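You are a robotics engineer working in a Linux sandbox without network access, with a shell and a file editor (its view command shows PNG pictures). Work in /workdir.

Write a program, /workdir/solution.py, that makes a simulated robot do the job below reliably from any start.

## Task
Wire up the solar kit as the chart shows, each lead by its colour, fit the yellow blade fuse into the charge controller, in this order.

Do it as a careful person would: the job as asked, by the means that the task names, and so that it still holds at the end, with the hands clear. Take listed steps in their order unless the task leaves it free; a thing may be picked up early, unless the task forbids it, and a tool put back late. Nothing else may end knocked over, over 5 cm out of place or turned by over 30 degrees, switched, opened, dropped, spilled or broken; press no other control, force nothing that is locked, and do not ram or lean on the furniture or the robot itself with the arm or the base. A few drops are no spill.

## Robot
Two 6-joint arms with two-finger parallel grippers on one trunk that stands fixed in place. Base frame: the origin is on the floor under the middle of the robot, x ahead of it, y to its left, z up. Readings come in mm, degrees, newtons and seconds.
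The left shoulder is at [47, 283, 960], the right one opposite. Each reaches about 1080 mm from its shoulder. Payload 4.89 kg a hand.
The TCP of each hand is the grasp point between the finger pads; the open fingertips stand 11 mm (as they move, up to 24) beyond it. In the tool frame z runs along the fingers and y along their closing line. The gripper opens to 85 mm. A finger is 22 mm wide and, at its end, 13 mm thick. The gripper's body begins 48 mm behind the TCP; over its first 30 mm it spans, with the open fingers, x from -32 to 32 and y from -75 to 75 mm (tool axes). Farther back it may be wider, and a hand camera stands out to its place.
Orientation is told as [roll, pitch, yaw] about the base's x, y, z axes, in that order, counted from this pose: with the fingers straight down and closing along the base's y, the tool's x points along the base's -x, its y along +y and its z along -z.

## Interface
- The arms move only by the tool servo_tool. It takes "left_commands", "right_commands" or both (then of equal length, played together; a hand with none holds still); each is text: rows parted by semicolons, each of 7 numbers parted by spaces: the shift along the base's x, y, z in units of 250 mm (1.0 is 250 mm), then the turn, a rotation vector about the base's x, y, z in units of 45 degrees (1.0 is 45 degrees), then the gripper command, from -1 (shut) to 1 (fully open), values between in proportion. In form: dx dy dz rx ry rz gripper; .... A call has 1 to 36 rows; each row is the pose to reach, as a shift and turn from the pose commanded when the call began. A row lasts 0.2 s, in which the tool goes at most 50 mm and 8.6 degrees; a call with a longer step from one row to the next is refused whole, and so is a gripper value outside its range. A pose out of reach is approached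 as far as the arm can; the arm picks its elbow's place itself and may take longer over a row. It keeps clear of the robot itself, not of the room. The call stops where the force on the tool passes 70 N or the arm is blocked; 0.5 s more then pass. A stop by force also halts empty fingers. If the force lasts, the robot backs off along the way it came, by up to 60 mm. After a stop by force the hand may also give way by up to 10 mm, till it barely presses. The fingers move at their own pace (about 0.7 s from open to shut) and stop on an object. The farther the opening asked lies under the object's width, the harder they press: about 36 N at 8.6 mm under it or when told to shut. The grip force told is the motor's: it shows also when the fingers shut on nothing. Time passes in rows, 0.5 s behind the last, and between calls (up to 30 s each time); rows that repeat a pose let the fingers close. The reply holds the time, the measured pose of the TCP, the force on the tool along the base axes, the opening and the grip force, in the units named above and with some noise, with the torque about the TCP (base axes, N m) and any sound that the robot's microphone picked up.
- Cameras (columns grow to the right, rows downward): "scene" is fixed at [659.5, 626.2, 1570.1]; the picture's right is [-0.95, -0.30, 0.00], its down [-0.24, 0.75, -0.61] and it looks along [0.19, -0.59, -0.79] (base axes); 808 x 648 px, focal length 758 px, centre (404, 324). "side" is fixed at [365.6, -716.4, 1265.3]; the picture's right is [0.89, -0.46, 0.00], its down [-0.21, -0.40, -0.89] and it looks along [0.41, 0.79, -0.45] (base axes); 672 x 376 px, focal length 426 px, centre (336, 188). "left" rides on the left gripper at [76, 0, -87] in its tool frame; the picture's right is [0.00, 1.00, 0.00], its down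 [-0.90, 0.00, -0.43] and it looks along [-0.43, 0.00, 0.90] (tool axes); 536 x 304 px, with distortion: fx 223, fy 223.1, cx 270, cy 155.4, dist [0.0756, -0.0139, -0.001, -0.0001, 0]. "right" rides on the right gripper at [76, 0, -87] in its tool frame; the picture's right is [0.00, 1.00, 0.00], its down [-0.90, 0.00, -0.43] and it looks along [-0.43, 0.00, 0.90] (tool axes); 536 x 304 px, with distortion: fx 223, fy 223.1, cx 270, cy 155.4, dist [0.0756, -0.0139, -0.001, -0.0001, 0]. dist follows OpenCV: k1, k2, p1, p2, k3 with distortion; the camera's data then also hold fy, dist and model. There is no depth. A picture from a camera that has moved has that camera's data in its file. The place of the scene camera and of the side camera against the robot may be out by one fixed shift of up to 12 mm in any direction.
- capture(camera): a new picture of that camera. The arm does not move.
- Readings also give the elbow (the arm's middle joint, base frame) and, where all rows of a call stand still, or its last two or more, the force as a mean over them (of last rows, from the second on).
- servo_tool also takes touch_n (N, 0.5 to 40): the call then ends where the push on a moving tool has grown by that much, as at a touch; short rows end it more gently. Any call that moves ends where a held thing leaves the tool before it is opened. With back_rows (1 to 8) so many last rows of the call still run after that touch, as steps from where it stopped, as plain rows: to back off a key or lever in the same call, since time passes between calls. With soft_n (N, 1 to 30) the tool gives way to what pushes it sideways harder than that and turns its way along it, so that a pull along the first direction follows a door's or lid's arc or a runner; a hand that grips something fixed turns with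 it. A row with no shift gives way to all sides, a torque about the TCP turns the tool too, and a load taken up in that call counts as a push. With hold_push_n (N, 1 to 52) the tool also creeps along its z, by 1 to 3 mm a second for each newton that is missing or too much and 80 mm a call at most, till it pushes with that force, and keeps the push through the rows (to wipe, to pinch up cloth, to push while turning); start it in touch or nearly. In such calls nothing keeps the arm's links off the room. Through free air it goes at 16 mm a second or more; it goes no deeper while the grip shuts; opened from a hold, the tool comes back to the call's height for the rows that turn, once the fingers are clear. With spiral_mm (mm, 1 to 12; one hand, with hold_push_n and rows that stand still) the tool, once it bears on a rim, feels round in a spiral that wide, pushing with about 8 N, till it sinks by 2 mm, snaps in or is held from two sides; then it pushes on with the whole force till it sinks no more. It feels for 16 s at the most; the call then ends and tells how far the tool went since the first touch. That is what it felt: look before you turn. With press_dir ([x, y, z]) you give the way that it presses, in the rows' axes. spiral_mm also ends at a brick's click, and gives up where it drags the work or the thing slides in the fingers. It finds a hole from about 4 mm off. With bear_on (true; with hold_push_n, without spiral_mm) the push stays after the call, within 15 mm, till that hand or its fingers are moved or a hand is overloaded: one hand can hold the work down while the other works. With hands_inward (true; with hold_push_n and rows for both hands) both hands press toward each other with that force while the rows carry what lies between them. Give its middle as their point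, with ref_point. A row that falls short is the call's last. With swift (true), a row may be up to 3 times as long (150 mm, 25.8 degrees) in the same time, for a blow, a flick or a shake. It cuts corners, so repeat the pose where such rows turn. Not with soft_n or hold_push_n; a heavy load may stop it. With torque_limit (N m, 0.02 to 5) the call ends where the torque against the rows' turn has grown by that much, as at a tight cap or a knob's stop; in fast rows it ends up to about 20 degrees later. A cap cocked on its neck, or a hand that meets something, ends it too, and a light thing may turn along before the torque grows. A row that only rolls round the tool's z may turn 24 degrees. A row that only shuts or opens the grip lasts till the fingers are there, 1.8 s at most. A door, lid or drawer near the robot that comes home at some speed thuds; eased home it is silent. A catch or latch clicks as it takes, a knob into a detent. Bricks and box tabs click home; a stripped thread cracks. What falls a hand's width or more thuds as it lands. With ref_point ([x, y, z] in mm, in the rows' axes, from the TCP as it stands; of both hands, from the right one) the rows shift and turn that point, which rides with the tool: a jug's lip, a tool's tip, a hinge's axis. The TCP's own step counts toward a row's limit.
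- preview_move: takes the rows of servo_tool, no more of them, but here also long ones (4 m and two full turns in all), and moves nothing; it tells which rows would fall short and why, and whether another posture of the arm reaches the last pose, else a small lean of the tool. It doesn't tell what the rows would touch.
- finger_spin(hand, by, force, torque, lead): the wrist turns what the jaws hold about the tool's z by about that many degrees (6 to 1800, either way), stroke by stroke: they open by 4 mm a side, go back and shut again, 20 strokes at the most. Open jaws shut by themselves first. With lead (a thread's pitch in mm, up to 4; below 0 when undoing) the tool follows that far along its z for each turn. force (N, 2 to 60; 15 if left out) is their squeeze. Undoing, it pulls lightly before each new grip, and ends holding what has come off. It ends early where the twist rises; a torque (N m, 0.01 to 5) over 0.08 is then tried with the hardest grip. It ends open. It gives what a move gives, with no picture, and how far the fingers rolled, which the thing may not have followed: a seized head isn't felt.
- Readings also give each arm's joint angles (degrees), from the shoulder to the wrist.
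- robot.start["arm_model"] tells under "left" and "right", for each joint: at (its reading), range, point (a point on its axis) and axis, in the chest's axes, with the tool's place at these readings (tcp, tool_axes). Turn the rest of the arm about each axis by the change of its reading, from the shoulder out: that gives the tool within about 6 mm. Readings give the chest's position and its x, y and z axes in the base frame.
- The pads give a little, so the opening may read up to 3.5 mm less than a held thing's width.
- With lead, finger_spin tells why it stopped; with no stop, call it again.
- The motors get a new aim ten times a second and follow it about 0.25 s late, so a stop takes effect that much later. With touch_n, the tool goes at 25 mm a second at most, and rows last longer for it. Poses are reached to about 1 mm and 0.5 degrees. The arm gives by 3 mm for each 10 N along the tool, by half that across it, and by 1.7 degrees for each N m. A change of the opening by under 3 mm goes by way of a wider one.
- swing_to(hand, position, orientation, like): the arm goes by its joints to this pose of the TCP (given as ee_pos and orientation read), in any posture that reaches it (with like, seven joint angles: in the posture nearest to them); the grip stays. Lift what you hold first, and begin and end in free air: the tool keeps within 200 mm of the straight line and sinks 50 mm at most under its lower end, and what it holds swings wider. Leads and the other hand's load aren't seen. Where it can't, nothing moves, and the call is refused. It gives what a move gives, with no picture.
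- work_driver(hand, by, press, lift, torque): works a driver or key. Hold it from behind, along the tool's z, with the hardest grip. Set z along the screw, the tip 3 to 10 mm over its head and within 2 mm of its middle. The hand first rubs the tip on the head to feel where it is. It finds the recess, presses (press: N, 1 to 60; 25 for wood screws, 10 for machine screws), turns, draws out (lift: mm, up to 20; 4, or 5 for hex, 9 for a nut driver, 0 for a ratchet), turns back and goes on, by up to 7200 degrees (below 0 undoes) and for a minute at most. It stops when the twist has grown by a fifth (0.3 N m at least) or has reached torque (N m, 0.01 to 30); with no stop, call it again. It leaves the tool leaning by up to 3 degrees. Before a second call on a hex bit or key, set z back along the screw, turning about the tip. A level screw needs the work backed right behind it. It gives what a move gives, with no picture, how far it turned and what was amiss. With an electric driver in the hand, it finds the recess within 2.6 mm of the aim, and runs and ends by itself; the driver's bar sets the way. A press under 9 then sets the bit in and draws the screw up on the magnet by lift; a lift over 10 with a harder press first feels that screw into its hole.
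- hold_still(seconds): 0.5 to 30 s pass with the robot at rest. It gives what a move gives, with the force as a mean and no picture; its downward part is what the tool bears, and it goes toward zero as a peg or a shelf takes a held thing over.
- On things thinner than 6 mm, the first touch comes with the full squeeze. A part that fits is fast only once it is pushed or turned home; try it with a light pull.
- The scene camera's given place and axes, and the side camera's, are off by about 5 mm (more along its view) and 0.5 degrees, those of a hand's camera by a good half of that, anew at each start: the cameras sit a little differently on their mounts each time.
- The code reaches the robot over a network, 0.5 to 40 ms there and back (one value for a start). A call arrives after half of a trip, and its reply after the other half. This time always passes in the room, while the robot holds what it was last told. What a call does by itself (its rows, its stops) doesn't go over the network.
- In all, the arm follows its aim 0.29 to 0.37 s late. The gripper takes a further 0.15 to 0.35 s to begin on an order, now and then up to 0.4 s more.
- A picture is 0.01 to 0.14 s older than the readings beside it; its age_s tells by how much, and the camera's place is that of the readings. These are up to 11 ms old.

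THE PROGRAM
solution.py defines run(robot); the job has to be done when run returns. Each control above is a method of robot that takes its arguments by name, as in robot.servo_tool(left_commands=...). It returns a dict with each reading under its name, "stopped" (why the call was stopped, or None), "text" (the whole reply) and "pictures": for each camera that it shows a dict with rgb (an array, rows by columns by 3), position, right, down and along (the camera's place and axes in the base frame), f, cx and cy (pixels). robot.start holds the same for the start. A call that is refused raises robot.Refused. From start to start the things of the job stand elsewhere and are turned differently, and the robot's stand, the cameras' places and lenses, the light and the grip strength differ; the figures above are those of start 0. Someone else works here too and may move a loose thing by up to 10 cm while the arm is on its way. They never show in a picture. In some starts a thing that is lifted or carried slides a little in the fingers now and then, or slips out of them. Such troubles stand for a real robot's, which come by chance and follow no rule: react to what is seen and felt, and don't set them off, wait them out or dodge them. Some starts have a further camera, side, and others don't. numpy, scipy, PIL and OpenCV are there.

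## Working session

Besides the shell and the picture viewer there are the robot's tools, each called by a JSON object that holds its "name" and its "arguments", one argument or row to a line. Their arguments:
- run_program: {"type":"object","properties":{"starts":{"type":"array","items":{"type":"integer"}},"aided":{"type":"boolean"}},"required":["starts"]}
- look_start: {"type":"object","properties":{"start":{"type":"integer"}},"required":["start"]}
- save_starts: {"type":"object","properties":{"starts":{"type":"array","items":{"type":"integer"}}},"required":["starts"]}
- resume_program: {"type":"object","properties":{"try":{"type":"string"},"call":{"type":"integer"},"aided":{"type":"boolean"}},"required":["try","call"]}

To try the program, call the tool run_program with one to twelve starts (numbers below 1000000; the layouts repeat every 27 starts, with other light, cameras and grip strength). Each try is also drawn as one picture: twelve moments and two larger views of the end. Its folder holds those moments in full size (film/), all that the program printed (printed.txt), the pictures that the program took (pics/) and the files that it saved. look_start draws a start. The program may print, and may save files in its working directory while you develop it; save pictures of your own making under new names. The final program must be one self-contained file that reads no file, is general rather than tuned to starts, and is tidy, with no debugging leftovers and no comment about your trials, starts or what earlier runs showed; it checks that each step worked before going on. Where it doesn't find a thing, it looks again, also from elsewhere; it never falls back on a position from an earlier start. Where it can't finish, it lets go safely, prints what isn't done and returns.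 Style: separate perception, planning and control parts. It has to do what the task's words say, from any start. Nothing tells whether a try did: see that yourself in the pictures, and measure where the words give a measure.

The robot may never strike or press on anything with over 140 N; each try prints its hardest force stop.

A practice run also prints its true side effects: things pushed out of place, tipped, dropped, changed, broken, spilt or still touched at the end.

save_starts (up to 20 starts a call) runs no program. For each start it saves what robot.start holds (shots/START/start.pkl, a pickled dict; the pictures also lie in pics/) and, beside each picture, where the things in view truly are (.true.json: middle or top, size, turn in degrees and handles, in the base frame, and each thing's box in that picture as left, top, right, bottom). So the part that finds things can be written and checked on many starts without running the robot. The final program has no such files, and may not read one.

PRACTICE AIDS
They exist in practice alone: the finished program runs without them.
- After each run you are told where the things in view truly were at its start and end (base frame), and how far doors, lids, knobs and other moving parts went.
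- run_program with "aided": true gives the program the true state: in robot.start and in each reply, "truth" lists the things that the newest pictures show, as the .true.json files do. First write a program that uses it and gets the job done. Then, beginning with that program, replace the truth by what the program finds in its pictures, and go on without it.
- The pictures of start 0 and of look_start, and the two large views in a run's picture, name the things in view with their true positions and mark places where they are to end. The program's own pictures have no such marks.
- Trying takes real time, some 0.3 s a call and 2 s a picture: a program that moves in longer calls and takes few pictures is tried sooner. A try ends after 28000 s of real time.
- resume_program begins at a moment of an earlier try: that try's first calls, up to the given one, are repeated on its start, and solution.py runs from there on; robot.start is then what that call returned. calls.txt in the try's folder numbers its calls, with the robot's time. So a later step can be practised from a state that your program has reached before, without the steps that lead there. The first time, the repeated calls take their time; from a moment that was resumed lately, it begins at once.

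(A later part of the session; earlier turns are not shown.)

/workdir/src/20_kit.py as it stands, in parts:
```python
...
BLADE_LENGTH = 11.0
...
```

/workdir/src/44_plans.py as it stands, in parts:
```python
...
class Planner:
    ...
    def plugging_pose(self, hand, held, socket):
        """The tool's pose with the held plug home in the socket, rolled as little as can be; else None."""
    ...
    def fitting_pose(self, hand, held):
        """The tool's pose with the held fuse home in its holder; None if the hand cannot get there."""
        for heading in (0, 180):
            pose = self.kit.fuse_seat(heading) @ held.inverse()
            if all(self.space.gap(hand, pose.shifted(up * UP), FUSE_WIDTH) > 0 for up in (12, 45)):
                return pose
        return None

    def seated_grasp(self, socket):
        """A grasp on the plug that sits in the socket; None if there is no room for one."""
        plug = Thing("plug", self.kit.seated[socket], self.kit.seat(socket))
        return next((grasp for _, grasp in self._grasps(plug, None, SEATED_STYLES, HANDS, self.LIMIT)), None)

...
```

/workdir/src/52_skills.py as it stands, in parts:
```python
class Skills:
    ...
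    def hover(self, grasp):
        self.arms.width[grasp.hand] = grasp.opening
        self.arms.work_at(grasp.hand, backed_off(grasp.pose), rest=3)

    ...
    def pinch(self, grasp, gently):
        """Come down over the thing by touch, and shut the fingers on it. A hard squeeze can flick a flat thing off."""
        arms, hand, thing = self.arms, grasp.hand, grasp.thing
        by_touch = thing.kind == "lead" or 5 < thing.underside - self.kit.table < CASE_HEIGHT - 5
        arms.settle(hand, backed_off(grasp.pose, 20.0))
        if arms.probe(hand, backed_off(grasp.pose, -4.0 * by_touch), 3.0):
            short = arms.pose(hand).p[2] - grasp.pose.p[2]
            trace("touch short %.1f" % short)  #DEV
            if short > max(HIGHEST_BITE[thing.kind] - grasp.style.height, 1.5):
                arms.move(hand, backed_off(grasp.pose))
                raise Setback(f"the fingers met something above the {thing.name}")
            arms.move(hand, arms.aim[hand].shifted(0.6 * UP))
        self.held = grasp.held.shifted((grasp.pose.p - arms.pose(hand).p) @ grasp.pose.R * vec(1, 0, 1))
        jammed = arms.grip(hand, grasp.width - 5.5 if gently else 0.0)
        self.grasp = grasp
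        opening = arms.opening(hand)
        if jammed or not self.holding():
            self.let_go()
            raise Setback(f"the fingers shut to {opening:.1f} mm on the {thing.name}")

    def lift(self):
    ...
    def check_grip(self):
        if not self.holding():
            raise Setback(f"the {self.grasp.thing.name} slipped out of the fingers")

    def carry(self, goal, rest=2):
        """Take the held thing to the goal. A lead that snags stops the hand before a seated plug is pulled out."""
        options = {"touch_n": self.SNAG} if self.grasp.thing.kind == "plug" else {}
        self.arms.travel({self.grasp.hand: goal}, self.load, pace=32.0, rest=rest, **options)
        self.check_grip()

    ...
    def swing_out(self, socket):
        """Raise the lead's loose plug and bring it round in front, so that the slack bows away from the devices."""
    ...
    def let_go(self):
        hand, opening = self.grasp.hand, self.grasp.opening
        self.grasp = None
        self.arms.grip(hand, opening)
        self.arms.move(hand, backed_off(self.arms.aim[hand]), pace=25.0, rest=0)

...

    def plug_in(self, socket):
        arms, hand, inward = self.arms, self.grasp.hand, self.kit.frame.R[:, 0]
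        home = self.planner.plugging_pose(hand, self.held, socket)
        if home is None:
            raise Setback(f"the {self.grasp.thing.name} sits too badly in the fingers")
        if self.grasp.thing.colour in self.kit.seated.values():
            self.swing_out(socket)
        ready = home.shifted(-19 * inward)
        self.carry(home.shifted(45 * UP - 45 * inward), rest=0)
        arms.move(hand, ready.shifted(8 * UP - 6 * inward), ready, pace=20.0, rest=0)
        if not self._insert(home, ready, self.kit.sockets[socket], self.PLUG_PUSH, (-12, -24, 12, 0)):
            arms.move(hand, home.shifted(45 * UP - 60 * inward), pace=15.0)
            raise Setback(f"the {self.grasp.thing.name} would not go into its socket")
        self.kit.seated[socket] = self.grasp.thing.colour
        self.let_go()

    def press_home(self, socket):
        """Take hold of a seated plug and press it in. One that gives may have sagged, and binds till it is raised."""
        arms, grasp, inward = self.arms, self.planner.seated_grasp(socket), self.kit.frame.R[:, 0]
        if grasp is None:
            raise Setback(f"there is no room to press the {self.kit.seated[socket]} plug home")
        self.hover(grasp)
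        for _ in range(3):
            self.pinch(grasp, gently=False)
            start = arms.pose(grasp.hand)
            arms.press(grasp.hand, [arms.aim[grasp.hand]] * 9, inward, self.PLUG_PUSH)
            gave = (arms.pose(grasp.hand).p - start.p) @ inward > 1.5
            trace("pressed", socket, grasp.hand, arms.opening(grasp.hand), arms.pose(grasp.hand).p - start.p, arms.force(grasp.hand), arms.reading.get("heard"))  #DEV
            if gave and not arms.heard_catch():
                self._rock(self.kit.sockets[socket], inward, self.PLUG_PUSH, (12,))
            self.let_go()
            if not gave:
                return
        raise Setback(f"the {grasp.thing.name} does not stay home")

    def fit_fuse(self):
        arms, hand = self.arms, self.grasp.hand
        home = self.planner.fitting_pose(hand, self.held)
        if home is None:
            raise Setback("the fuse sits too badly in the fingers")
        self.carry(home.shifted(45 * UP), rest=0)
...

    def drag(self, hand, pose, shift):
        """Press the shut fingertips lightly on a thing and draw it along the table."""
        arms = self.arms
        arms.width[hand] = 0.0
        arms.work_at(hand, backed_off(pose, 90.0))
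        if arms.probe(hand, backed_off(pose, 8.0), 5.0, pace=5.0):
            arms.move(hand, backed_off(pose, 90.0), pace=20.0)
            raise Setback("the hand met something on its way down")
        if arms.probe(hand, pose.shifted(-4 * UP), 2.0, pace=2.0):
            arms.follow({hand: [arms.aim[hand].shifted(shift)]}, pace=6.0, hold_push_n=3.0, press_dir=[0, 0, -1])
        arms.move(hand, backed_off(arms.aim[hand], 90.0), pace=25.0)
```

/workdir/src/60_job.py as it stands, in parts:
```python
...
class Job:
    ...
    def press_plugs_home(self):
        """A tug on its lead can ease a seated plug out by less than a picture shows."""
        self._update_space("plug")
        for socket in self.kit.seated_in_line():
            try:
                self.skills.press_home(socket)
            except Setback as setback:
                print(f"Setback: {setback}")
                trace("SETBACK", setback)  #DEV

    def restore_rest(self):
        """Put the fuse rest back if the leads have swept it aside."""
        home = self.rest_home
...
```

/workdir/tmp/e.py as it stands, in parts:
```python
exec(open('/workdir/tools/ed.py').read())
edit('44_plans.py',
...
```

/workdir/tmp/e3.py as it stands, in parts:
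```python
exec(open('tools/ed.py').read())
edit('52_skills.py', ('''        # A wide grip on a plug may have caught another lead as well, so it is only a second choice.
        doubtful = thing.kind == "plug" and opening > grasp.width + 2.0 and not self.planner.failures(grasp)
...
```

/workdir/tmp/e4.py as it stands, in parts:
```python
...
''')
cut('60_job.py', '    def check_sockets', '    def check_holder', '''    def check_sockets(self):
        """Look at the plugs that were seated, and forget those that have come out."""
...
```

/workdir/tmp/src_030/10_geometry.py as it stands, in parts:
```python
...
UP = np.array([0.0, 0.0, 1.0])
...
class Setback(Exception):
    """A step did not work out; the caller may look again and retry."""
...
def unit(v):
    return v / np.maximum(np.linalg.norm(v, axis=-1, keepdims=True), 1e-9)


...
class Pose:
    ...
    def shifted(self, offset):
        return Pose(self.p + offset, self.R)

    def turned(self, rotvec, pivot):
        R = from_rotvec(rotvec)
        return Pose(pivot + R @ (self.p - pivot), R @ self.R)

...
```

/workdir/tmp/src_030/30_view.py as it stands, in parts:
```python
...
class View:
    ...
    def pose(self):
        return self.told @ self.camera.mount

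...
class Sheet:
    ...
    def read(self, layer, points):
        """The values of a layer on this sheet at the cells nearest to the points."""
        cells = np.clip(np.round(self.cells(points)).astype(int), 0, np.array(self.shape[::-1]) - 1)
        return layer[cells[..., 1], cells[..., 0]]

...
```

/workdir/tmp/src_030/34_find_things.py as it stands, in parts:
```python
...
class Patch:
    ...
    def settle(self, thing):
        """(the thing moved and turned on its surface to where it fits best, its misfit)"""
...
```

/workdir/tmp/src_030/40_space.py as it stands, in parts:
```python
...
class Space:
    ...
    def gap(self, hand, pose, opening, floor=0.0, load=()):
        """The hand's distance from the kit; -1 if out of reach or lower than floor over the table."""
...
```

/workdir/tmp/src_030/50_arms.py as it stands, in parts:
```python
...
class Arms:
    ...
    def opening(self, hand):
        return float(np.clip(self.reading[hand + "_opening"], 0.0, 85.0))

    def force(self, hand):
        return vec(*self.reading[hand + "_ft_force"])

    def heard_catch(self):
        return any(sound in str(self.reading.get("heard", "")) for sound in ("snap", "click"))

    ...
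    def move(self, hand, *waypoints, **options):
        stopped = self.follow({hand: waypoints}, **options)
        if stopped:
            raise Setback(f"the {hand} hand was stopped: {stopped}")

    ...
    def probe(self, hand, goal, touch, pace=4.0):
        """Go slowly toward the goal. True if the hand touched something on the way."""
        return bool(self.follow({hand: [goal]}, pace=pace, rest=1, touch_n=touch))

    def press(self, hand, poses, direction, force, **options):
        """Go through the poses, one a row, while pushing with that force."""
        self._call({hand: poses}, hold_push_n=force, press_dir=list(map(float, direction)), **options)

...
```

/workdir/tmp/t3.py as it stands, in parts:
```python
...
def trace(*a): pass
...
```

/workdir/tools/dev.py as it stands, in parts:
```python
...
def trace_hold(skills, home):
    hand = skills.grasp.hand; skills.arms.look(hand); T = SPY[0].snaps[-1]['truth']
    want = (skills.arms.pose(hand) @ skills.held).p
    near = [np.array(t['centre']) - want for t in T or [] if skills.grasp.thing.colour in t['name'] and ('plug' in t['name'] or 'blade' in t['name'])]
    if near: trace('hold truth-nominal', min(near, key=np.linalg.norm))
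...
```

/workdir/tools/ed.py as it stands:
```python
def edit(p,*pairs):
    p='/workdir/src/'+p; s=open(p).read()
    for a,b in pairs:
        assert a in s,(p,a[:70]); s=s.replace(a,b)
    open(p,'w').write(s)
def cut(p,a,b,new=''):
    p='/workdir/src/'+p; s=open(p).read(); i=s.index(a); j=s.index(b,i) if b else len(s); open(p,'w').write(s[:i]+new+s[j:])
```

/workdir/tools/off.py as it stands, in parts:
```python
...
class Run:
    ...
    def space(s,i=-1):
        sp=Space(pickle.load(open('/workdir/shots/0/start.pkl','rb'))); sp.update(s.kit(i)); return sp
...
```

```bash
cd /workdir; for r in runs/033*; do echo $r; grep -h "EXP (" $r/trace.txt | grep -v " out \| ready " | sed 's/ *EXP //; s/\.0\([],]\)/\1/g; s/  */ /g' | cut -c1-120; done; grep -h "EXP step" runs/033_start2111/trace.txt runs/033_start2110/trace.txt | awk '{printf "%s|%s|%s|%s  ", $3,$4,$(NF-1),$NF}'
```

```text
runs/033_start2108
(0, 0) touch [ 0.3 -0.3 11.6] F [ 1.4 -0.9 0. ] None ([925, -50, 829], 1) t190.9
(0, 0) spiral [ 0.3 -0.6 3. ] F [0.3 0.4 1.5] snap ([925, -50, 823], 1) t204.8
(1.5, 0) touch [ 1.8 -0.3 7.1] F [ 0.5 0.6 -0.8] None ([926, -50, 829], 4) t278.7
(1.5, 0) spiral [-2.1 0.5 -0.8] F [-0.8 -0.4 2.9] snap ([924, -50, 823], 5) t290.5
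(-1.5, 0) touch [-0.3 0.3 8.9] F [ 0.9 -0.9 0.3] None ([924, -49, 831], 3) t365.9
(-1.5, 0) spiral [-2.8 -0.8 -3.4] F [1. 0.6 3.3] snap ([924, -50, 823], 7) t371.3
(3, 0) touch [ 3.2 -0.1 10.5] F [-0.5 -0.3 1.3] None ([927, -50, 833], 1) t446.6
(3, 0) spiral [ 1. -0.4 -0.2] F [0.6 0.6 2.6] snap ([925, -50, 823], 0) t449.9
(-3, 0) touch [-2.7 0.2 10.5] F [-0.7 0. 1.3] None ([922, -49, 833], 0) t526.3
(-3, 0) spiral [-1.9 -0.5 -0.4] F [2.6 0.2 1.9] snap ([924, -50, 823], 5) t531.1
(0, 2.5) touch [ 0.4 2.4 10.5] F [-0.1 -0.6 1.4] None ([925, -47, 833], 0) t606.8
(0, 2.5) spiral [-1. -0.2 -0.8] F [ 0.9 -0.1 3.3] snap ([924, -50, 823], 3) t612.6
(5, 0) touch [ 4.8 0.5 10.8] F [ 0.6 -0.1 2.3] None ([929, -49, 833], 3) t687.3
(5, 0) spiral [-0.3 -0.6 -0.6] F [0.1 0.7 4.4] snap ([925, -50, 823], 2) t696.0
(-5, 0) touch [-5. 0.3 10.6] F [0.5 0. 1. ] None ([920, -49, 833], 1) t771.5
(-5, 0) spiral [-2. -0.2 -0.8] F [1.4 0. 3.4] snap ([924, -50, 823], 5) t778.8
runs/033_start2110
(0, 0) touch [-0.1 -0.4 9.7] F [-0.7 -1.1 -0.8] None ([925, -50, 832], 0) t210.6
(0, 0) spiral [-2.1 0.4 -0.8] F [-0.4 -0.5 3.4] snap ([924, -50, 823], 4) t214.6
(1.5, 0) touch [ 1.4 -0.7 9. ] F [-0.8 0.2 -0.1] None ([926, -51, 832], 3) t290.2
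(1.5, 0) spiral [-0.4 0.2 -0.7] F [-0.2 1.2 2.9] snap ([925, -50, 823], 0) t293.7
(-1.5, 0) touch [-0.3 0.1 6.6] F [ 0.6 0.2 -0.7] None ([925, -50, 830], 0) t403.0
(-1.5, 0) spiral [-2.6 -0.6 -1.1] F [-0.2 0.3 1.7] snap ([924, -50, 823], 5) t411.2
(3, 0) touch [ 3.2 -0.8 10.2] F [-1.1 -0.6 0.2] None ([928, -51, 833], 0) t521.3
(3, 0) spiral [-1. 0.3 -0.4] F [ 1.1 -1. 2.5] snap ([925, -50, 823], 1) t527.1
(-3, 0) touch [-3.2 0.1 10. ] F [-0.1 0.1 0.7] None ([922, -50, 833], 0) t634.7
(-3, 0) spiral [-2.8 0.8 -0.6] F [-0.5 -0.7 3.1] snap ([924, -50, 823], 5) t639.4
(0, 2.5) touch [-0.6 3. 10.8] F [0.3 0.3 0.9] None ([924, -47, 833], 0) t696.9
(0, 2.5) spiral [-1.4 0.5 -0.3] F [-0.6 0. 2. ] snap ([924, -50, 823], 3) t702.1
(5, 0) touch [ 4.8 0.4 10.6] F [0.8 0.4 1. ] None ([930, -49, 833], 1) t759.4
(5, 0) spiral [8. 0.1 0.4] F [-0.4 -1. 2.7] None ([934, -50, 823], 2) t766.1
(-5, 0) touch [-5.2 0.7 10.9] F [-0.5 1.2 0.2] None ([920, -49, 834], 4) t820.5
(-5, 0) spiral [-2.4 0.7 -1.2] F [-0.4 0.3 2.6] snap ([924, -50, 823], 6) t827.8
runs/033_start2111
(0, 0) touch [0.1 0.1 8.2] F [-0.4 1.1 -0.1] None ([925, -1, 830], 2) t173.4
(0, 0) spiral [ 0.1 0.9 -1. ] F [-0.2 -0.2 1.9] snap ([925, -1, 823], 1) t185.6
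(1.5, 0) touch [ 1.4 -0. 8.9] F [0.8 0.6 0.9] None ([926, -1, 831], 2) t249.2
(1.5, 0) spiral [-0.2 0.1 0. ] F [0.3 0.4 2.9] snap ([925, -1, 823], 1) t253.0
(-1.5, 0) touch [-0.9 -0. 8.2] F [0.6 0.6 0.3] None ([924, -1, 832], 3) t372.7
(-1.5, 0) spiral [-1.4 0.7 -2. ] F [0.4 0.3 2.2] snap ([924, 0, 823], 4) t376.6
(3, 0) touch [ 2.7 -0. 10. ] F [-0.1 0. 0.1] None ([927, -1, 833], 1) t451.0
(3, 0) spiral [-0.6 0.9 -2.2] F [0.2 0. 2.4] snap ([925, 0, 823], 2) t457.3
(-3, 0) touch [-2.5 -0.2 9.6] F [-1.4 -0.3 1.2] None ([922, -1, 833], 1) t532.7
(-3, 0) spiral [-0.8 0.2 -1.8] F [ 1. -1.1 0.3] snap ([924, -1, 823], 3) t537.8
(0, 2.5) touch [0.2 2.1 9. ] F [0.4 0. 0.4] None ([925, 1, 832], 1) t614.0
(0, 2.5) spiral [-0.4 0.6 -1.2] F [ 1.2 -0.4 2.7] snap ([925, 0, 823], 2) t617.7
(5, 0) touch [ 4.8 0.2 10. ] F [0.6 0.1 1.2] None ([929, -1, 833], 1) t691.1
(5, 0) spiral [-0.1 0.2 -1.5] F [0.2 0. 2.4] snap ([925, -1, 823], 1) t700.1
(-5, 0) touch [-5.4 0.7 10. ] F [0.1 0.7 1.7] None ([919, 0, 833], 0) t772.7
(-5, 0) spiral [-14.1 -0.9 -4.6] F [-4.4 0.6 2.3] None ([913, -2, 822], 12) t782.6
runs/033_start2117
(0, 0) touch [-0.4 -0.5 6.2] F [ 0. -1.3 -0.3] None ([925, 50, 829], 1) t163.8
(0, 0) spiral [-1.2 -0.7 -1.7] F [-2.3 0.9 2.2] snap ([925, 49, 823], 1) t173.9
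(1.5, 0) touch [ 1.7 -0.5 9.5] F [0.1 0.2 0.5] None ([927, 49, 833], 0) t235.4
(1.5, 0) spiral [-1.9 -0.9 -2. ] F [-1. 2.1 4. ] snap ([925, 49, 823], 2) t241.0
(-1.5, 0) touch [-0.6 -0.4 6. ] F [ 1.6 0.1 -1.3] None ([925, 50, 830], 1) t315.7
(-1.5, 0) spiral [-2.2 -0.4 -1.7] F [-0.9 -0.4 2.8] snap ([924, 50, 823], 3) t319.6
(3, 0) touch [ 3.3 -0.6 9.4] F [-0.9 -0.7 1.3] None ([929, 49, 833], 0) t373.7
(3, 0) spiral [-0.6 -0.9 -1.4] F [-1.6 1.6 2.5] snap ([925, 49, 823], 1) t379.3
(-3, 0) touch [-3.1 -0.2 9.4] F [0. 0.4 0.4] None ([922, 50, 833], 1) t432.5
(-3, 0) spiral [-2.6 -0.5 -1.5] F [-3.1 1.3 2.8] snap ([924, 50, 823], 6) t436.1
(0, 2.5) touch [-0.4 1.8 9.6] F [ 0.3 -0.4 0.8] None ([925, 52, 833], 1) t490.6
(0, 2.5) spiral [-1.7 -0.2 -1.5] F [-0.1 0.2 2.9] snap ([925, 50, 823], 2) t494.4
(5, 0) touch [ 5.7 -0.8 9.3] F [-0.1 -0.5 -0.2] None ([931, 49, 833], 1) t549.7
(5, 0) spiral [ 7.9 -2.7 0.3] F [-1.8 0.5 3.6] None ([934, 48, 825], 2) t554.1
(-5, 0) touch [-4.7 -0.9 9.6] F [-0.6 0.1 1. ] None ([921, 49, 833], 0) t609.6
(-5, 0) spiral [-2.2 -0.3 -1.4] F [-0.7 -0.4 3.5] snap ([924, 50, 823], 4) t616.4
12.0|13.1|0.3]|None  11.0|12.0|-0.5]|None  10.0|11.0|-0.1]|None  9.0|10.1|0.5]|None  8.0|9.0|1.3]|None  7.0|8.5|2.8]|None  6.0|7.8|3.9]|None  5.0|7.5|3.6]|None  4.0|6.9|4.7]|None  3.0|6.1|4.9]|None  2.0|5.8|5.1]|None  1.0|5.3|5.8]|None  0.0|4.8|7.4]|None  -1.0|4.7|7.2]|None  -2.0|4.3|8.4]|None  -3.0|4.1|9.2]|None  -4.0|3.7|10.2]|None  -5.0|0.7|8.2]|snap  -6.0|0.1|7.6]|None  -7.0|-0.2|]|None  12.0|11.2|0.2]|None  11.0|10.5|0.5]|None  10.0|9.7|]|None  9.0|9.2|2.1]|None  8.0|8.3|3.1]|None  7.0|8.0|3.3]|None  6.0|7.0|5.2]|None  5.0|7.0|4.6]|None  4.0|6.7|6.3]|None  3.0|6.0|6.9]|None  2.0|5.7|7.4]|None  1.0|5.2|8.5]|None  0.0|4.7|10.5]|None  -1.0|2.4|8.3]|None  -2.0|1.5|8.1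]|snap  -3.0|1.4|8.2]|None  -4.0|1.0|10.4]|None  -5.0|0.5|12.3]|None  -6.0|0.5|10.6]|None  -7.0|0.5|12.8]|None  
```

```bash
cd /workdir; cat src/00_head.py; sed -n 1,20p src/10_geometry.py; grep -n "class Setback" -A8 src/*.py; python3 - <<'E'
exec(open('tools/ed.py').read())
cut('52_skills.py','    def plug_in(','    def drag(','''    def plug_in(self, socket):
        arms, hand, inward = self.arms, self.grasp.hand, self.kit.frame.R[:, 0]
        home = self.planner.plugging_pose(hand, self.held, socket)
        if home is None:
            raise Setback(f"the {self.grasp.thing.name} sits too badly in the fingers")
        if self.grasp.thing.colour in self.kit.seated.values():
            self.swing_out(socket)
        ready = home.shifted(-19 * inward)
        self.carry(home.shifted(45 * UP - 45 * inward), rest=0)
        arms.move(hand, ready.shifted(8 * UP - 6 * inward), ready, pace=20.0, rest=0)
        for search, rim_depth in ((4.0, -6.5), (9.0, math.inf)):
            if self._insert(home, ready, self.PLUG_PUSH, search, rim_depth) or self._rock(socket, (-12, -24, 12, 0)):
                self.kit.seated[socket] = self.grasp.thing.colour
                self.let_go()
                return
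            self._draw_back(ready, inward)
        arms.move(hand, home.shifted(45 * UP - 60 * inward), pace=15.0)
        raise Setback(f"the {self.grasp.thing.name} would not go into its socket")

    def press_home(self, socket):
        """Take hold of a seated plug and press it in. One that gives may have sagged, and binds till it is raised."""
        grasp = self.planner.seated_grasp(socket)
        if grasp is None:
            raise Setback(f"there is no room to press the {self.kit.seated[socket]} plug home")
        self.hover(grasp)
        if self._press_in(grasp) > 1.5:
            self._rock(socket, (12,))
            self.let_go()
            self._press_in(grasp)
        self.let_go()

    def fit_fuse(self):
        arms, hand = self.arms, self.grasp.hand
        home = self.planner.fitting_pose(hand, self.held)
        if home is None:
            raise Setback("the fuse sits too badly in the fingers")
        self.carry(home.shifted(45 * UP), rest=0)
        ready = home.shifted((BLADE_LENGTH + 9) * UP)
        if not self._insert(home, ready, self.FUSE_PUSH, 5.0):
            self._draw_back(ready, -UP)
            arms.move(hand, home.shifted(45 * UP), pace=15.0)
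            raise Setback("the fuse would not go into its holder")
        self.kit.fuse_fitted = True
        self.let_go()

    def _insert(self, home, ready, force, search, rim_depth=math.inf):
        """Push the held thing in; feel for the opening if it stops short of rim_depth. True if it is heard to catch."""
        arms, hand, direction = self.arms, self.grasp.hand, unit(home.p - ready.p)
        arms.settle(hand, ready)
        self.check_grip()
        trace_hold(self, home)  #DEV
        arms.probe(hand, home.shifted(0.6 * force * direction), force, pace=2.5)
        trace("push to", (arms.pose(hand).p - home.p), arms.reading.get("heard"))  #DEV
        if not arms.heard_catch() and (arms.pose(hand).p - home.p) @ direction < rim_depth:
            arms.press(hand, [arms.aim[hand]] * 5, direction, 1.2 * force, spiral_mm=search)
            trace("spiral to", (arms.pose(hand).p - home.p), arms.reading.get("heard"))  #DEV
        return arms.heard_catch()

    def _draw_back(self, ready, direction):
        """Draw the held thing straight back to where its insertion began."""
        self.check_grip()
        arms, hand = self.arms, self.grasp.hand
        depth = (arms.aim[hand].p - ready.p) @ direction
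        arms.move(hand, arms.aim[hand].shifted(-depth * direction), pace=6.0, rest=0)

    def _press_in(self, grasp):
        """Pinch a seated plug and press on it. Returns how far it gave."""
        arms, inward = self.arms, self.kit.frame.R[:, 0]
        self.pinch(grasp, gently=False)
        start = arms.pose(grasp.hand)
        arms.press(grasp.hand, [arms.aim[grasp.hand]] * 9, inward, self.PLUG_PUSH)
        trace("pressed", grasp.thing.colour, grasp.hand, arms.opening(grasp.hand), arms.pose(grasp.hand).p - start.p, arms.force(grasp.hand), arms.reading.get("heard"))  #DEV
        return (arms.pose(grasp.hand).p - start.p) @ inward

    def _rock(self, socket, angles):
        """A plug that sits aslant binds. Rock it about the socket's mouth; True once it is heard to catch."""
        arms, hand, inward, now = self.arms, self.grasp.hand, self.kit.frame.R[:, 0], 0.0
        for goal in angles:
            start, steps = arms.aim[hand], np.arange(3.0, abs(goal - now) + 1, 3.0) * np.sign(goal - now)
            poses = list(itertools.takewhile(
                lambda pose: arms.space.gap(hand, pose.shifted(-4 * inward), self.grasp.opening, 18.0) > 0.5,
                (start.turned(step * start.R[:, 1], self.kit.sockets[socket]) for step in steps)))
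            if poses:
                now += steps[len(poses) - 1]
                arms.press(hand, poses, inward, self.PLUG_PUSH)
                trace("rock to", now, arms.pose(hand).p - self.kit.sockets[socket], arms.reading.get("heard"))  #DEV
                if arms.heard_catch():
                    return True
        return False

''')
edit('52_skills.py',('''            raise Setback(f"the fingers shut to {opening:.1f} mm on the {thing.name}")
''','''            if opening < grasp.width / 2:
                raise EmptyGrip(f"the fingers missed the {thing.name}")
            raise Setback(f"the fingers shut to {opening:.1f} mm on the {thing.name}")
'''))
edit('60_job.py',('''                self.skills.press_home(socket)
            except Setback as setback:
                print(f"Setback: {setback}")
                trace("SETBACK", setback)  #DEV
''','''                self.skills.press_home(socket)
            except Setback as setback:
                print(f"Setback: {setback}")
                trace("SETBACK", setback)  #DEV
                if isinstance(setback, EmptyGrip):
                    del self.kit.seated[socket]
'''))
E
```

```text
"""Wire the solar kit as its chart shows, then fit the blade fuse.

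Units are mm, degrees, newtons and seconds. Positions are in the robot's base frame.
The file has five parts: geometry, perception, planning, control and the job itself.
"""
import functools
import heapq
import itertools
import math
from collections import Counter
from dataclasses import dataclass, field, replace
from typing import NamedTuple

import cv2
import numpy as np
from scipy import ndimage
from scipy.optimize import least_squares, minimize
from scipy.spatial.transform import Rotation


# ======================================================================================
# Geometry
# ======================================================================================

HANDS = ("left", "right")
UP = np.array([0.0, 0.0, 1.0])
FINGERS_DOWN = np.diag([-1.0, 1.0, -1.0])


class Setback(Exception):
    """A step did not work out; the caller may look again and retry."""


class Missing(Setback):
    """A thing cannot be found or reached, so that an immediate retry is of no use."""


def vec(*values):
    return np.array(values, float)
src/10_geometry.py:11:class Setback(Exception):
src/10_geometry.py-12-    """A step did not work out; the caller may look again and retry."""
src/10_geometry.py-13-
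src/10_geometry.py-14-
src/10_geometry.py-15-class Missing(Setback):
src/10_geometry.py-16-    """A thing cannot be found or reached, so that an immediate retry is of no use."""
src/10_geometry.py-17-
src/10_geometry.py-18-
src/10_geometry.py-19-def vec(*values):
```

```bash
cd /workdir && grep -n "class \|EmptyGrip" src/10_geometry.py && grep -n EmptyGrip src/*.py && sed -n 1,200p src/10_geometry.py
```

```text
11:class Setback(Exception):
15:class Missing(Setback):
62:class Pose:
src/52_skills.py:55:                raise EmptyGrip(f"the fingers missed the {thing.name}")
src/60_job.py:408:                if isinstance(setback, EmptyGrip):

# ======================================================================================
# Geometry
# ======================================================================================

HANDS = ("left", "right")
UP = np.array([0.0, 0.0, 1.0])
FINGERS_DOWN = np.diag([-1.0, 1.0, -1.0])


class Setback(Exception):
    """A step did not work out; the caller may look again and retry."""


class Missing(Setback):
    """A thing cannot be found or reached, so that an immediate retry is of no use."""


def vec(*values):
    return np.array(values, float)


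def unit(v):
    return v / np.maximum(np.linalg.norm(v, axis=-1, keepdims=True), 1e-9)


def wrap(angle):
    return (angle + 180.0) % 360.0 - 180.0


def wrap_half(angle):
    """The least turn that has the same effect on a thing whose two ends are alike."""
    return wrap(2 * angle) / 2


def heading_vector(heading):
    return vec(math.cos(math.radians(heading)), math.sin(math.radians(heading)), 0.0)


def heading_of(v):
    return math.degrees(math.atan2(v[1], v[0]))


def turn(axis, angle):
    return Rotation.from_euler(axis, angle, degrees=True).as_matrix()


def from_rotvec(rotvec):
    return Rotation.from_rotvec(rotvec, degrees=True).as_matrix()


def to_rotvec(matrix):
    return Rotation.from_matrix(matrix).as_rotvec(degrees=True)


def tool_axes(heading, tilt=0.0, roll=0.0):
    """Fingers lean toward the heading by tilt and to its left by roll; the camera rides behind."""
    return turn("z", heading) @ turn("x", roll) @ turn("y", -tilt) @ FINGERS_DOWN


@dataclass
class Pose:
    """A frame: its origin, and its axes as the columns of a matrix."""
    p: np.ndarray
    R: np.ndarray

    def __matmul__(self, other):
        return Pose(self.p + self.R @ other.p, self.R @ other.R)

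    def inverse(self):
        return Pose(-self.R.T @ self.p, self.R.T)

    def to_world(self, points):
        return np.asarray(points, float) @ self.R.T + self.p

    def to_local(self, points):
        return (np.asarray(points, float) - self.p) @ self.R

    def shifted(self, offset):
        return Pose(self.p + offset, self.R)

    def turned(self, rotvec, pivot):
        R = from_rotvec(rotvec)
        return Pose(pivot + R @ (self.p - pivot), R @ self.R)

    @property
    def heading(self):
        return heading_of(self.R[:, 0])


def level_pose(point, heading):
    return Pose(np.asarray(point, float), turn("z", heading))


def box_corners(low, high):
    return np.array(list(itertools.product(*zip(low, high))), float)


def fingertip_reach(opening):
    """How far the fingertips stand beyond the TCP; the four-bar fingers advance as they shut."""
    return math.sqrt(57.5 ** 2 - (opening / 2 - 5.7) ** 2) - 33.2
```

```bash
cd /workdir && cat src/52_skills.py
```

```text
class Skills:
    """What one hand does with one thing. Each skill checks itself and raises Setback if it failed."""

    SNAG = 6.0      # the pull that stops a hand which moves a lead
    PLUG_PUSH = 15.0
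    FUSE_PUSH = 25.0

    def __init__(self, arms, planner):
        self.arms, self.planner, self.kit = arms, planner, planner.kit
        self.grasp = None      # of the thing now in a hand
        self.held = None       # its pose in the tool frame

    @property
    def load(self):
        return (self.held.to_world(self.grasp.thing.extent),)

    def hover(self, grasp):
        self.arms.width[grasp.hand] = grasp.opening
        self.arms.work_at(grasp.hand, backed_off(grasp.pose), rest=3)

    def close_in(self, grasp, neighbours):
        """Hover over the thing and look again; returns the grasp made to fit what is seen."""
        arms, hand, thing = self.arms, grasp.hand, grasp.thing
        self.hover(grasp)
        if thing.kind == "lead":
            return grasp
        view = arms.look(hand)
        fresh = refit(thing, view, self.kit, neighbours)
        trace("refit", fresh.pose.p - thing.pose.p, "bare %.2f" % coverage(view, view.bare, fresh))  #DEV
        if has_gone(fresh, view, self.kit) and not self.planner.failures(grasp):
            raise Setback(f"the {thing.name} is no longer where it was")
        return Grasp(hand, fresh, grasp.style)

    def pinch(self, grasp, gently):
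        """Come down over the thing by touch, and shut the fingers on it. A hard squeeze can flick a flat thing off."""
        arms, hand, thing = self.arms, grasp.hand, grasp.thing
        by_touch = thing.kind == "lead" or 5 < thing.underside - self.kit.table < CASE_HEIGHT - 5
        arms.settle(hand, backed_off(grasp.pose, 20.0))
        if arms.probe(hand, backed_off(grasp.pose, -4.0 * by_touch), 3.0):
            short = arms.pose(hand).p[2] - grasp.pose.p[2]
            trace("touch short %.1f" % short)  #DEV
            if short > max(HIGHEST_BITE[thing.kind] - grasp.style.height, 1.5):
                arms.move(hand, backed_off(grasp.pose))
                raise Setback(f"the fingers met something above the {thing.name}")
            arms.move(hand, arms.aim[hand].shifted(0.6 * UP))
        self.held = grasp.held.shifted((grasp.pose.p - arms.pose(hand).p) @ grasp.pose.R * vec(1, 0, 1))
        jammed = arms.grip(hand, grasp.width - 5.5 if gently else 0.0)
        self.grasp = grasp
        opening = arms.opening(hand)
        if jammed or not self.holding():
            self.let_go()
            if opening < grasp.width / 2:
                raise EmptyGrip(f"the fingers missed the {thing.name}")
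            raise Setback(f"the fingers shut to {opening:.1f} mm on the {thing.name}")

    def lift(self):
        grasp = self.grasp
        # A grip wider than a plug, but not across its corners, may hold another lead too: only a second choice.
        doubtful = grasp.thing.kind == "plug" and 2.0 < self.arms.opening(grasp.hand) - grasp.width < 4.7
        if doubtful and not self.planner.failures(grasp):
            self.let_go()
            raise Setback(f"the fingers may have caught more than the {grasp.thing.name}")
        self.arms.move(grasp.hand, backed_off(self.arms.aim[grasp.hand]), pace=25.0, rest=0)
        self.check_grip()

    def holding(self):
        """Whether the opening fits the thing, which may also be held across its corners."""
        widest = math.hypot(self.grasp.width, self.grasp.thing.size[2])
        return max(self.grasp.width - 3.5, 1.0) < self.arms.opening(self.grasp.hand) < widest + 2.0

    def check_grip(self):
        if not self.holding():
            raise Setback(f"the {self.grasp.thing.name} slipped out of the fingers")

    def carry(self, goal, rest=2):
        """Take the held thing to the goal. A lead that snags stops the hand before a seated plug is pulled out."""
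        options = {"touch_n": self.SNAG} if self.grasp.thing.kind == "plug" else {}
        self.arms.travel({self.grasp.hand: goal}, self.load, pace=32.0, rest=rest, **options)
        self.check_grip()

    def hoist(self, descent):
        """Lift the held plug till its lead hangs free of all others, then lay the lead down on top of them."""
        arms, hand = self.arms, self.grasp.hand
        start = arms.aim[hand]
        if not self._raise_to(descent[0]):
            # A wired lead rides on the plug's tail: draw more lead through beneath it, and tip it off.
            onward = arms.space.farthest(hand, start, 120 * heading_vector(self.grasp.thing.pose.heading))
            trace("SETBACK snag, drawing through", onward.p - start.p)  #DEV
            arms.move(hand, start, onward, arms.space.tipped(hand, onward, self.held), pace=32.0, touch_n=self.SNAG)
            if not self._raise_to(descent[0]):
                raise Setback(f"the {self.grasp.thing.colour} lead is caught")
        arms.move(hand, *descent[1:], pace=32.0, rest=0, touch_n=self.SNAG)
        self.check_grip()

    def _raise_to(self, top):
        """False if the lead snags on the way up."""
        arms, hand = self.arms, self.grasp.hand
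        ascent = arms.space.ascent(hand, arms.aim[hand])
        if ascent is None:
            raise Setback(f"there is no room to lift the {self.grasp.thing.colour} lead")
        stopped = arms.follow({hand: [*ascent, top]}, pace=32.0, rest=8, touch_n=self.SNAG)
        self.check_grip()
        return not stopped

    def swing_out(self, socket):
        """Raise the lead's loose plug and bring it round in front, so that the slack bows away from the devices."""
        frame, start = self.kit.frame, self.arms.aim[self.grasp.hand]
        aside = frame.to_local((start.p + self.kit.sockets[socket]) / 2)[1]
        turned = self.planner.plugging_pose(self.grasp.hand, self.held, socket).R
        for goal in (start.shifted(70 * UP), Pose(frame.to_world((-210, aside, 160)), turned)):
            if self.arms.space.gap(self.grasp.hand, goal, PLUG_WIDTH) > self.arms.space.TRAVEL_GAP:
                self.carry(goal, rest=0)

    def let_go(self):
        hand, opening = self.grasp.hand, self.grasp.opening
        self.grasp = None
        self.arms.grip(hand, opening)
        self.arms.move(hand, backed_off(self.arms.aim[hand]), pace=25.0, rest=0)

    def set_down(self, place):
        """Lower the held thing at the place till it touches, and let go."""
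        arms, hand = self.arms, self.grasp.hand
        pose = place @ self.held.inverse()
        self.carry(backed_off(pose), rest=0)
        arms.move(hand, pose.shifted(20 * UP), pace=20.0)
        if arms.probe(hand, pose.shifted(-1.0 * UP), 2.5):
            arms.move(hand, arms.aim[hand].shifted(0.7 * UP), rest=0)
        self.let_go()

    def slide(self, place):
        """Draw the held thing along the table to the place, and let go."""
        arms, hand = self.arms, self.grasp.hand
        start = arms.aim[hand].shifted(2 * UP)
        arms.follow({hand: [start, place @ self.grasp.thing.pose.inverse() @ start]}, pace=5.0, touch_n=self.SNAG)
        self.let_go()

    def plug_in(self, socket):
        arms, hand, inward = self.arms, self.grasp.hand, self.kit.frame.R[:, 0]
        home = self.planner.plugging_pose(hand, self.held, socket)
        if home is None:
            raise Setback(f"the {self.grasp.thing.name} sits too badly in the fingers")
        if self.grasp.thing.colour in self.kit.seated.values():
            self.swing_out(socket)
        ready = home.shifted(-19 * inward)
        self.carry(home.shifted(45 * UP - 45 * inward), rest=0)
        arms.move(hand, ready.shifted(8 * UP - 6 * inward), ready, pace=20.0, rest=0)
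        for search, rim_depth in ((4.0, -6.5), (9.0, math.inf)):
            if self._insert(home, ready, self.PLUG_PUSH, search, rim_depth) or self._rock(socket, (-12, -24, 12, 0)):
                self.kit.seated[socket] = self.grasp.thing.colour
                self.let_go()
                return
            self._draw_back(ready, inward)
        arms.move(hand, home.shifted(45 * UP - 60 * inward), pace=15.0)
        raise Setback(f"the {self.grasp.thing.name} would not go into its socket")

    def press_home(self, socket):
        """Take hold of a seated plug and press it in. One that gives may have sagged, and binds till it is raised."""
        grasp = self.planner.seated_grasp(socket)
        if grasp is None:
            raise Setback(f"there is no room to press the {self.kit.seated[socket]} plug home")
        self.hover(grasp)
        if self._press_in(grasp) > 1.5:
            self._rock(socket, (12,))
            self.let_go()
            self._press_in(grasp)
        self.let_go()

    def fit_fuse(self):
        arms, hand = self.arms, self.grasp.hand
        home = self.planner.fitting_pose(hand, self.held)
        if home is None:
            raise Setback("the fuse sits too badly in the fingers")
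        self.carry(home.shifted(45 * UP), rest=0)
        ready = home.shifted((BLADE_LENGTH + 9) * UP)
        if not self._insert(home, ready, self.FUSE_PUSH, 5.0):
            self._draw_back(ready, -UP)
            arms.move(hand, home.shifted(45 * UP), pace=15.0)
            raise Setback("the fuse would not go into its holder")
        self.kit.fuse_fitted = True
        self.let_go()

    def _insert(self, home, ready, force, search, rim_depth=math.inf):
        """Push the held thing in; feel for the opening if it stops short of rim_depth. True if it is heard to catch."""
        arms, hand, direction = self.arms, self.grasp.hand, unit(home.p - ready.p)
        arms.settle(hand, ready)
        self.check_grip()
        trace_hold(self, home)  #DEV
        arms.probe(hand, home.shifted(0.6 * force * direction), force, pace=2.5)
        trace("push to", (arms.pose(hand).p - home.p), arms.reading.get("heard"))  #DEV
        if not arms.heard_catch() and (arms.pose(hand).p - home.p) @ direction < rim_depth:
            arms.press(hand, [arms.aim[hand]] * 5, direction, 1.2 * force, spiral_mm=search)
            trace("spiral to", (arms.pose(hand).p - home.p), arms.reading.get("heard"))  #DEV
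        return arms.heard_catch()

    def _draw_back(self, ready, direction):
        """Draw the held thing straight back to where its insertion began."""
        self.check_grip()
        arms, hand = self.arms, self.grasp.hand
        depth = (arms.aim[hand].p - ready.p) @ direction
        arms.move(hand, arms.aim[hand].shifted(-depth * direction), pace=6.0, rest=0)

    def _press_in(self, grasp):
        """Pinch a seated plug and press on it. Returns how far it gave."""
        arms, inward = self.arms, self.kit.frame.R[:, 0]
        self.pinch(grasp, gently=False)
        start = arms.pose(grasp.hand)
        arms.press(grasp.hand, [arms.aim[grasp.hand]] * 9, inward, self.PLUG_PUSH)
        trace("pressed", grasp.thing.colour, grasp.hand, arms.opening(grasp.hand), arms.pose(grasp.hand).p - start.p, arms.force(grasp.hand), arms.reading.get("heard"))  #DEV
        return (arms.pose(grasp.hand).p - start.p) @ inward

    def _rock(self, socket, angles):
        """A plug that sits aslant binds. Rock it about the socket's mouth; True once it is heard to catch."""
        arms, hand, inward, now = self.arms, self.grasp.hand, self.kit.frame.R[:, 0], 0.0
        for goal in angles:
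            start, steps = arms.aim[hand], np.arange(3.0, abs(goal - now) + 1, 3.0) * np.sign(goal - now)
            poses = list(itertools.takewhile(
                lambda pose: arms.space.gap(hand, pose.shifted(-4 * inward), self.grasp.opening, 18.0) > 0.5,
                (start.turned(step * start.R[:, 1], self.kit.sockets[socket]) for step in steps)))
            if poses:
                now += steps[len(poses) - 1]
                arms.press(hand, poses, inward, self.PLUG_PUSH)
                trace("rock to", now, arms.pose(hand).p - self.kit.sockets[socket], arms.reading.get("heard"))  #DEV
                if arms.heard_catch():
                    return True
        return False

    def drag(self, hand, pose, shift):
        """Press the shut fingertips lightly on a thing and draw it along the table."""
        arms = self.arms
        arms.width[hand] = 0.0
        arms.work_at(hand, backed_off(pose, 90.0))
        if arms.probe(hand, backed_off(pose, 8.0), 5.0, pace=5.0):
            arms.move(hand, backed_off(pose, 90.0), pace=20.0)
            raise Setback("the hand met something on its way down")
        if arms.probe(hand, pose.shifted(-4 * UP), 2.0, pace=2.0):
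            arms.follow({hand: [arms.aim[hand].shifted(shift)]}, pace=6.0, hold_push_n=3.0, press_dir=[0, 0, -1])
        arms.move(hand, backed_off(arms.aim[hand], 90.0), pace=25.0)
```

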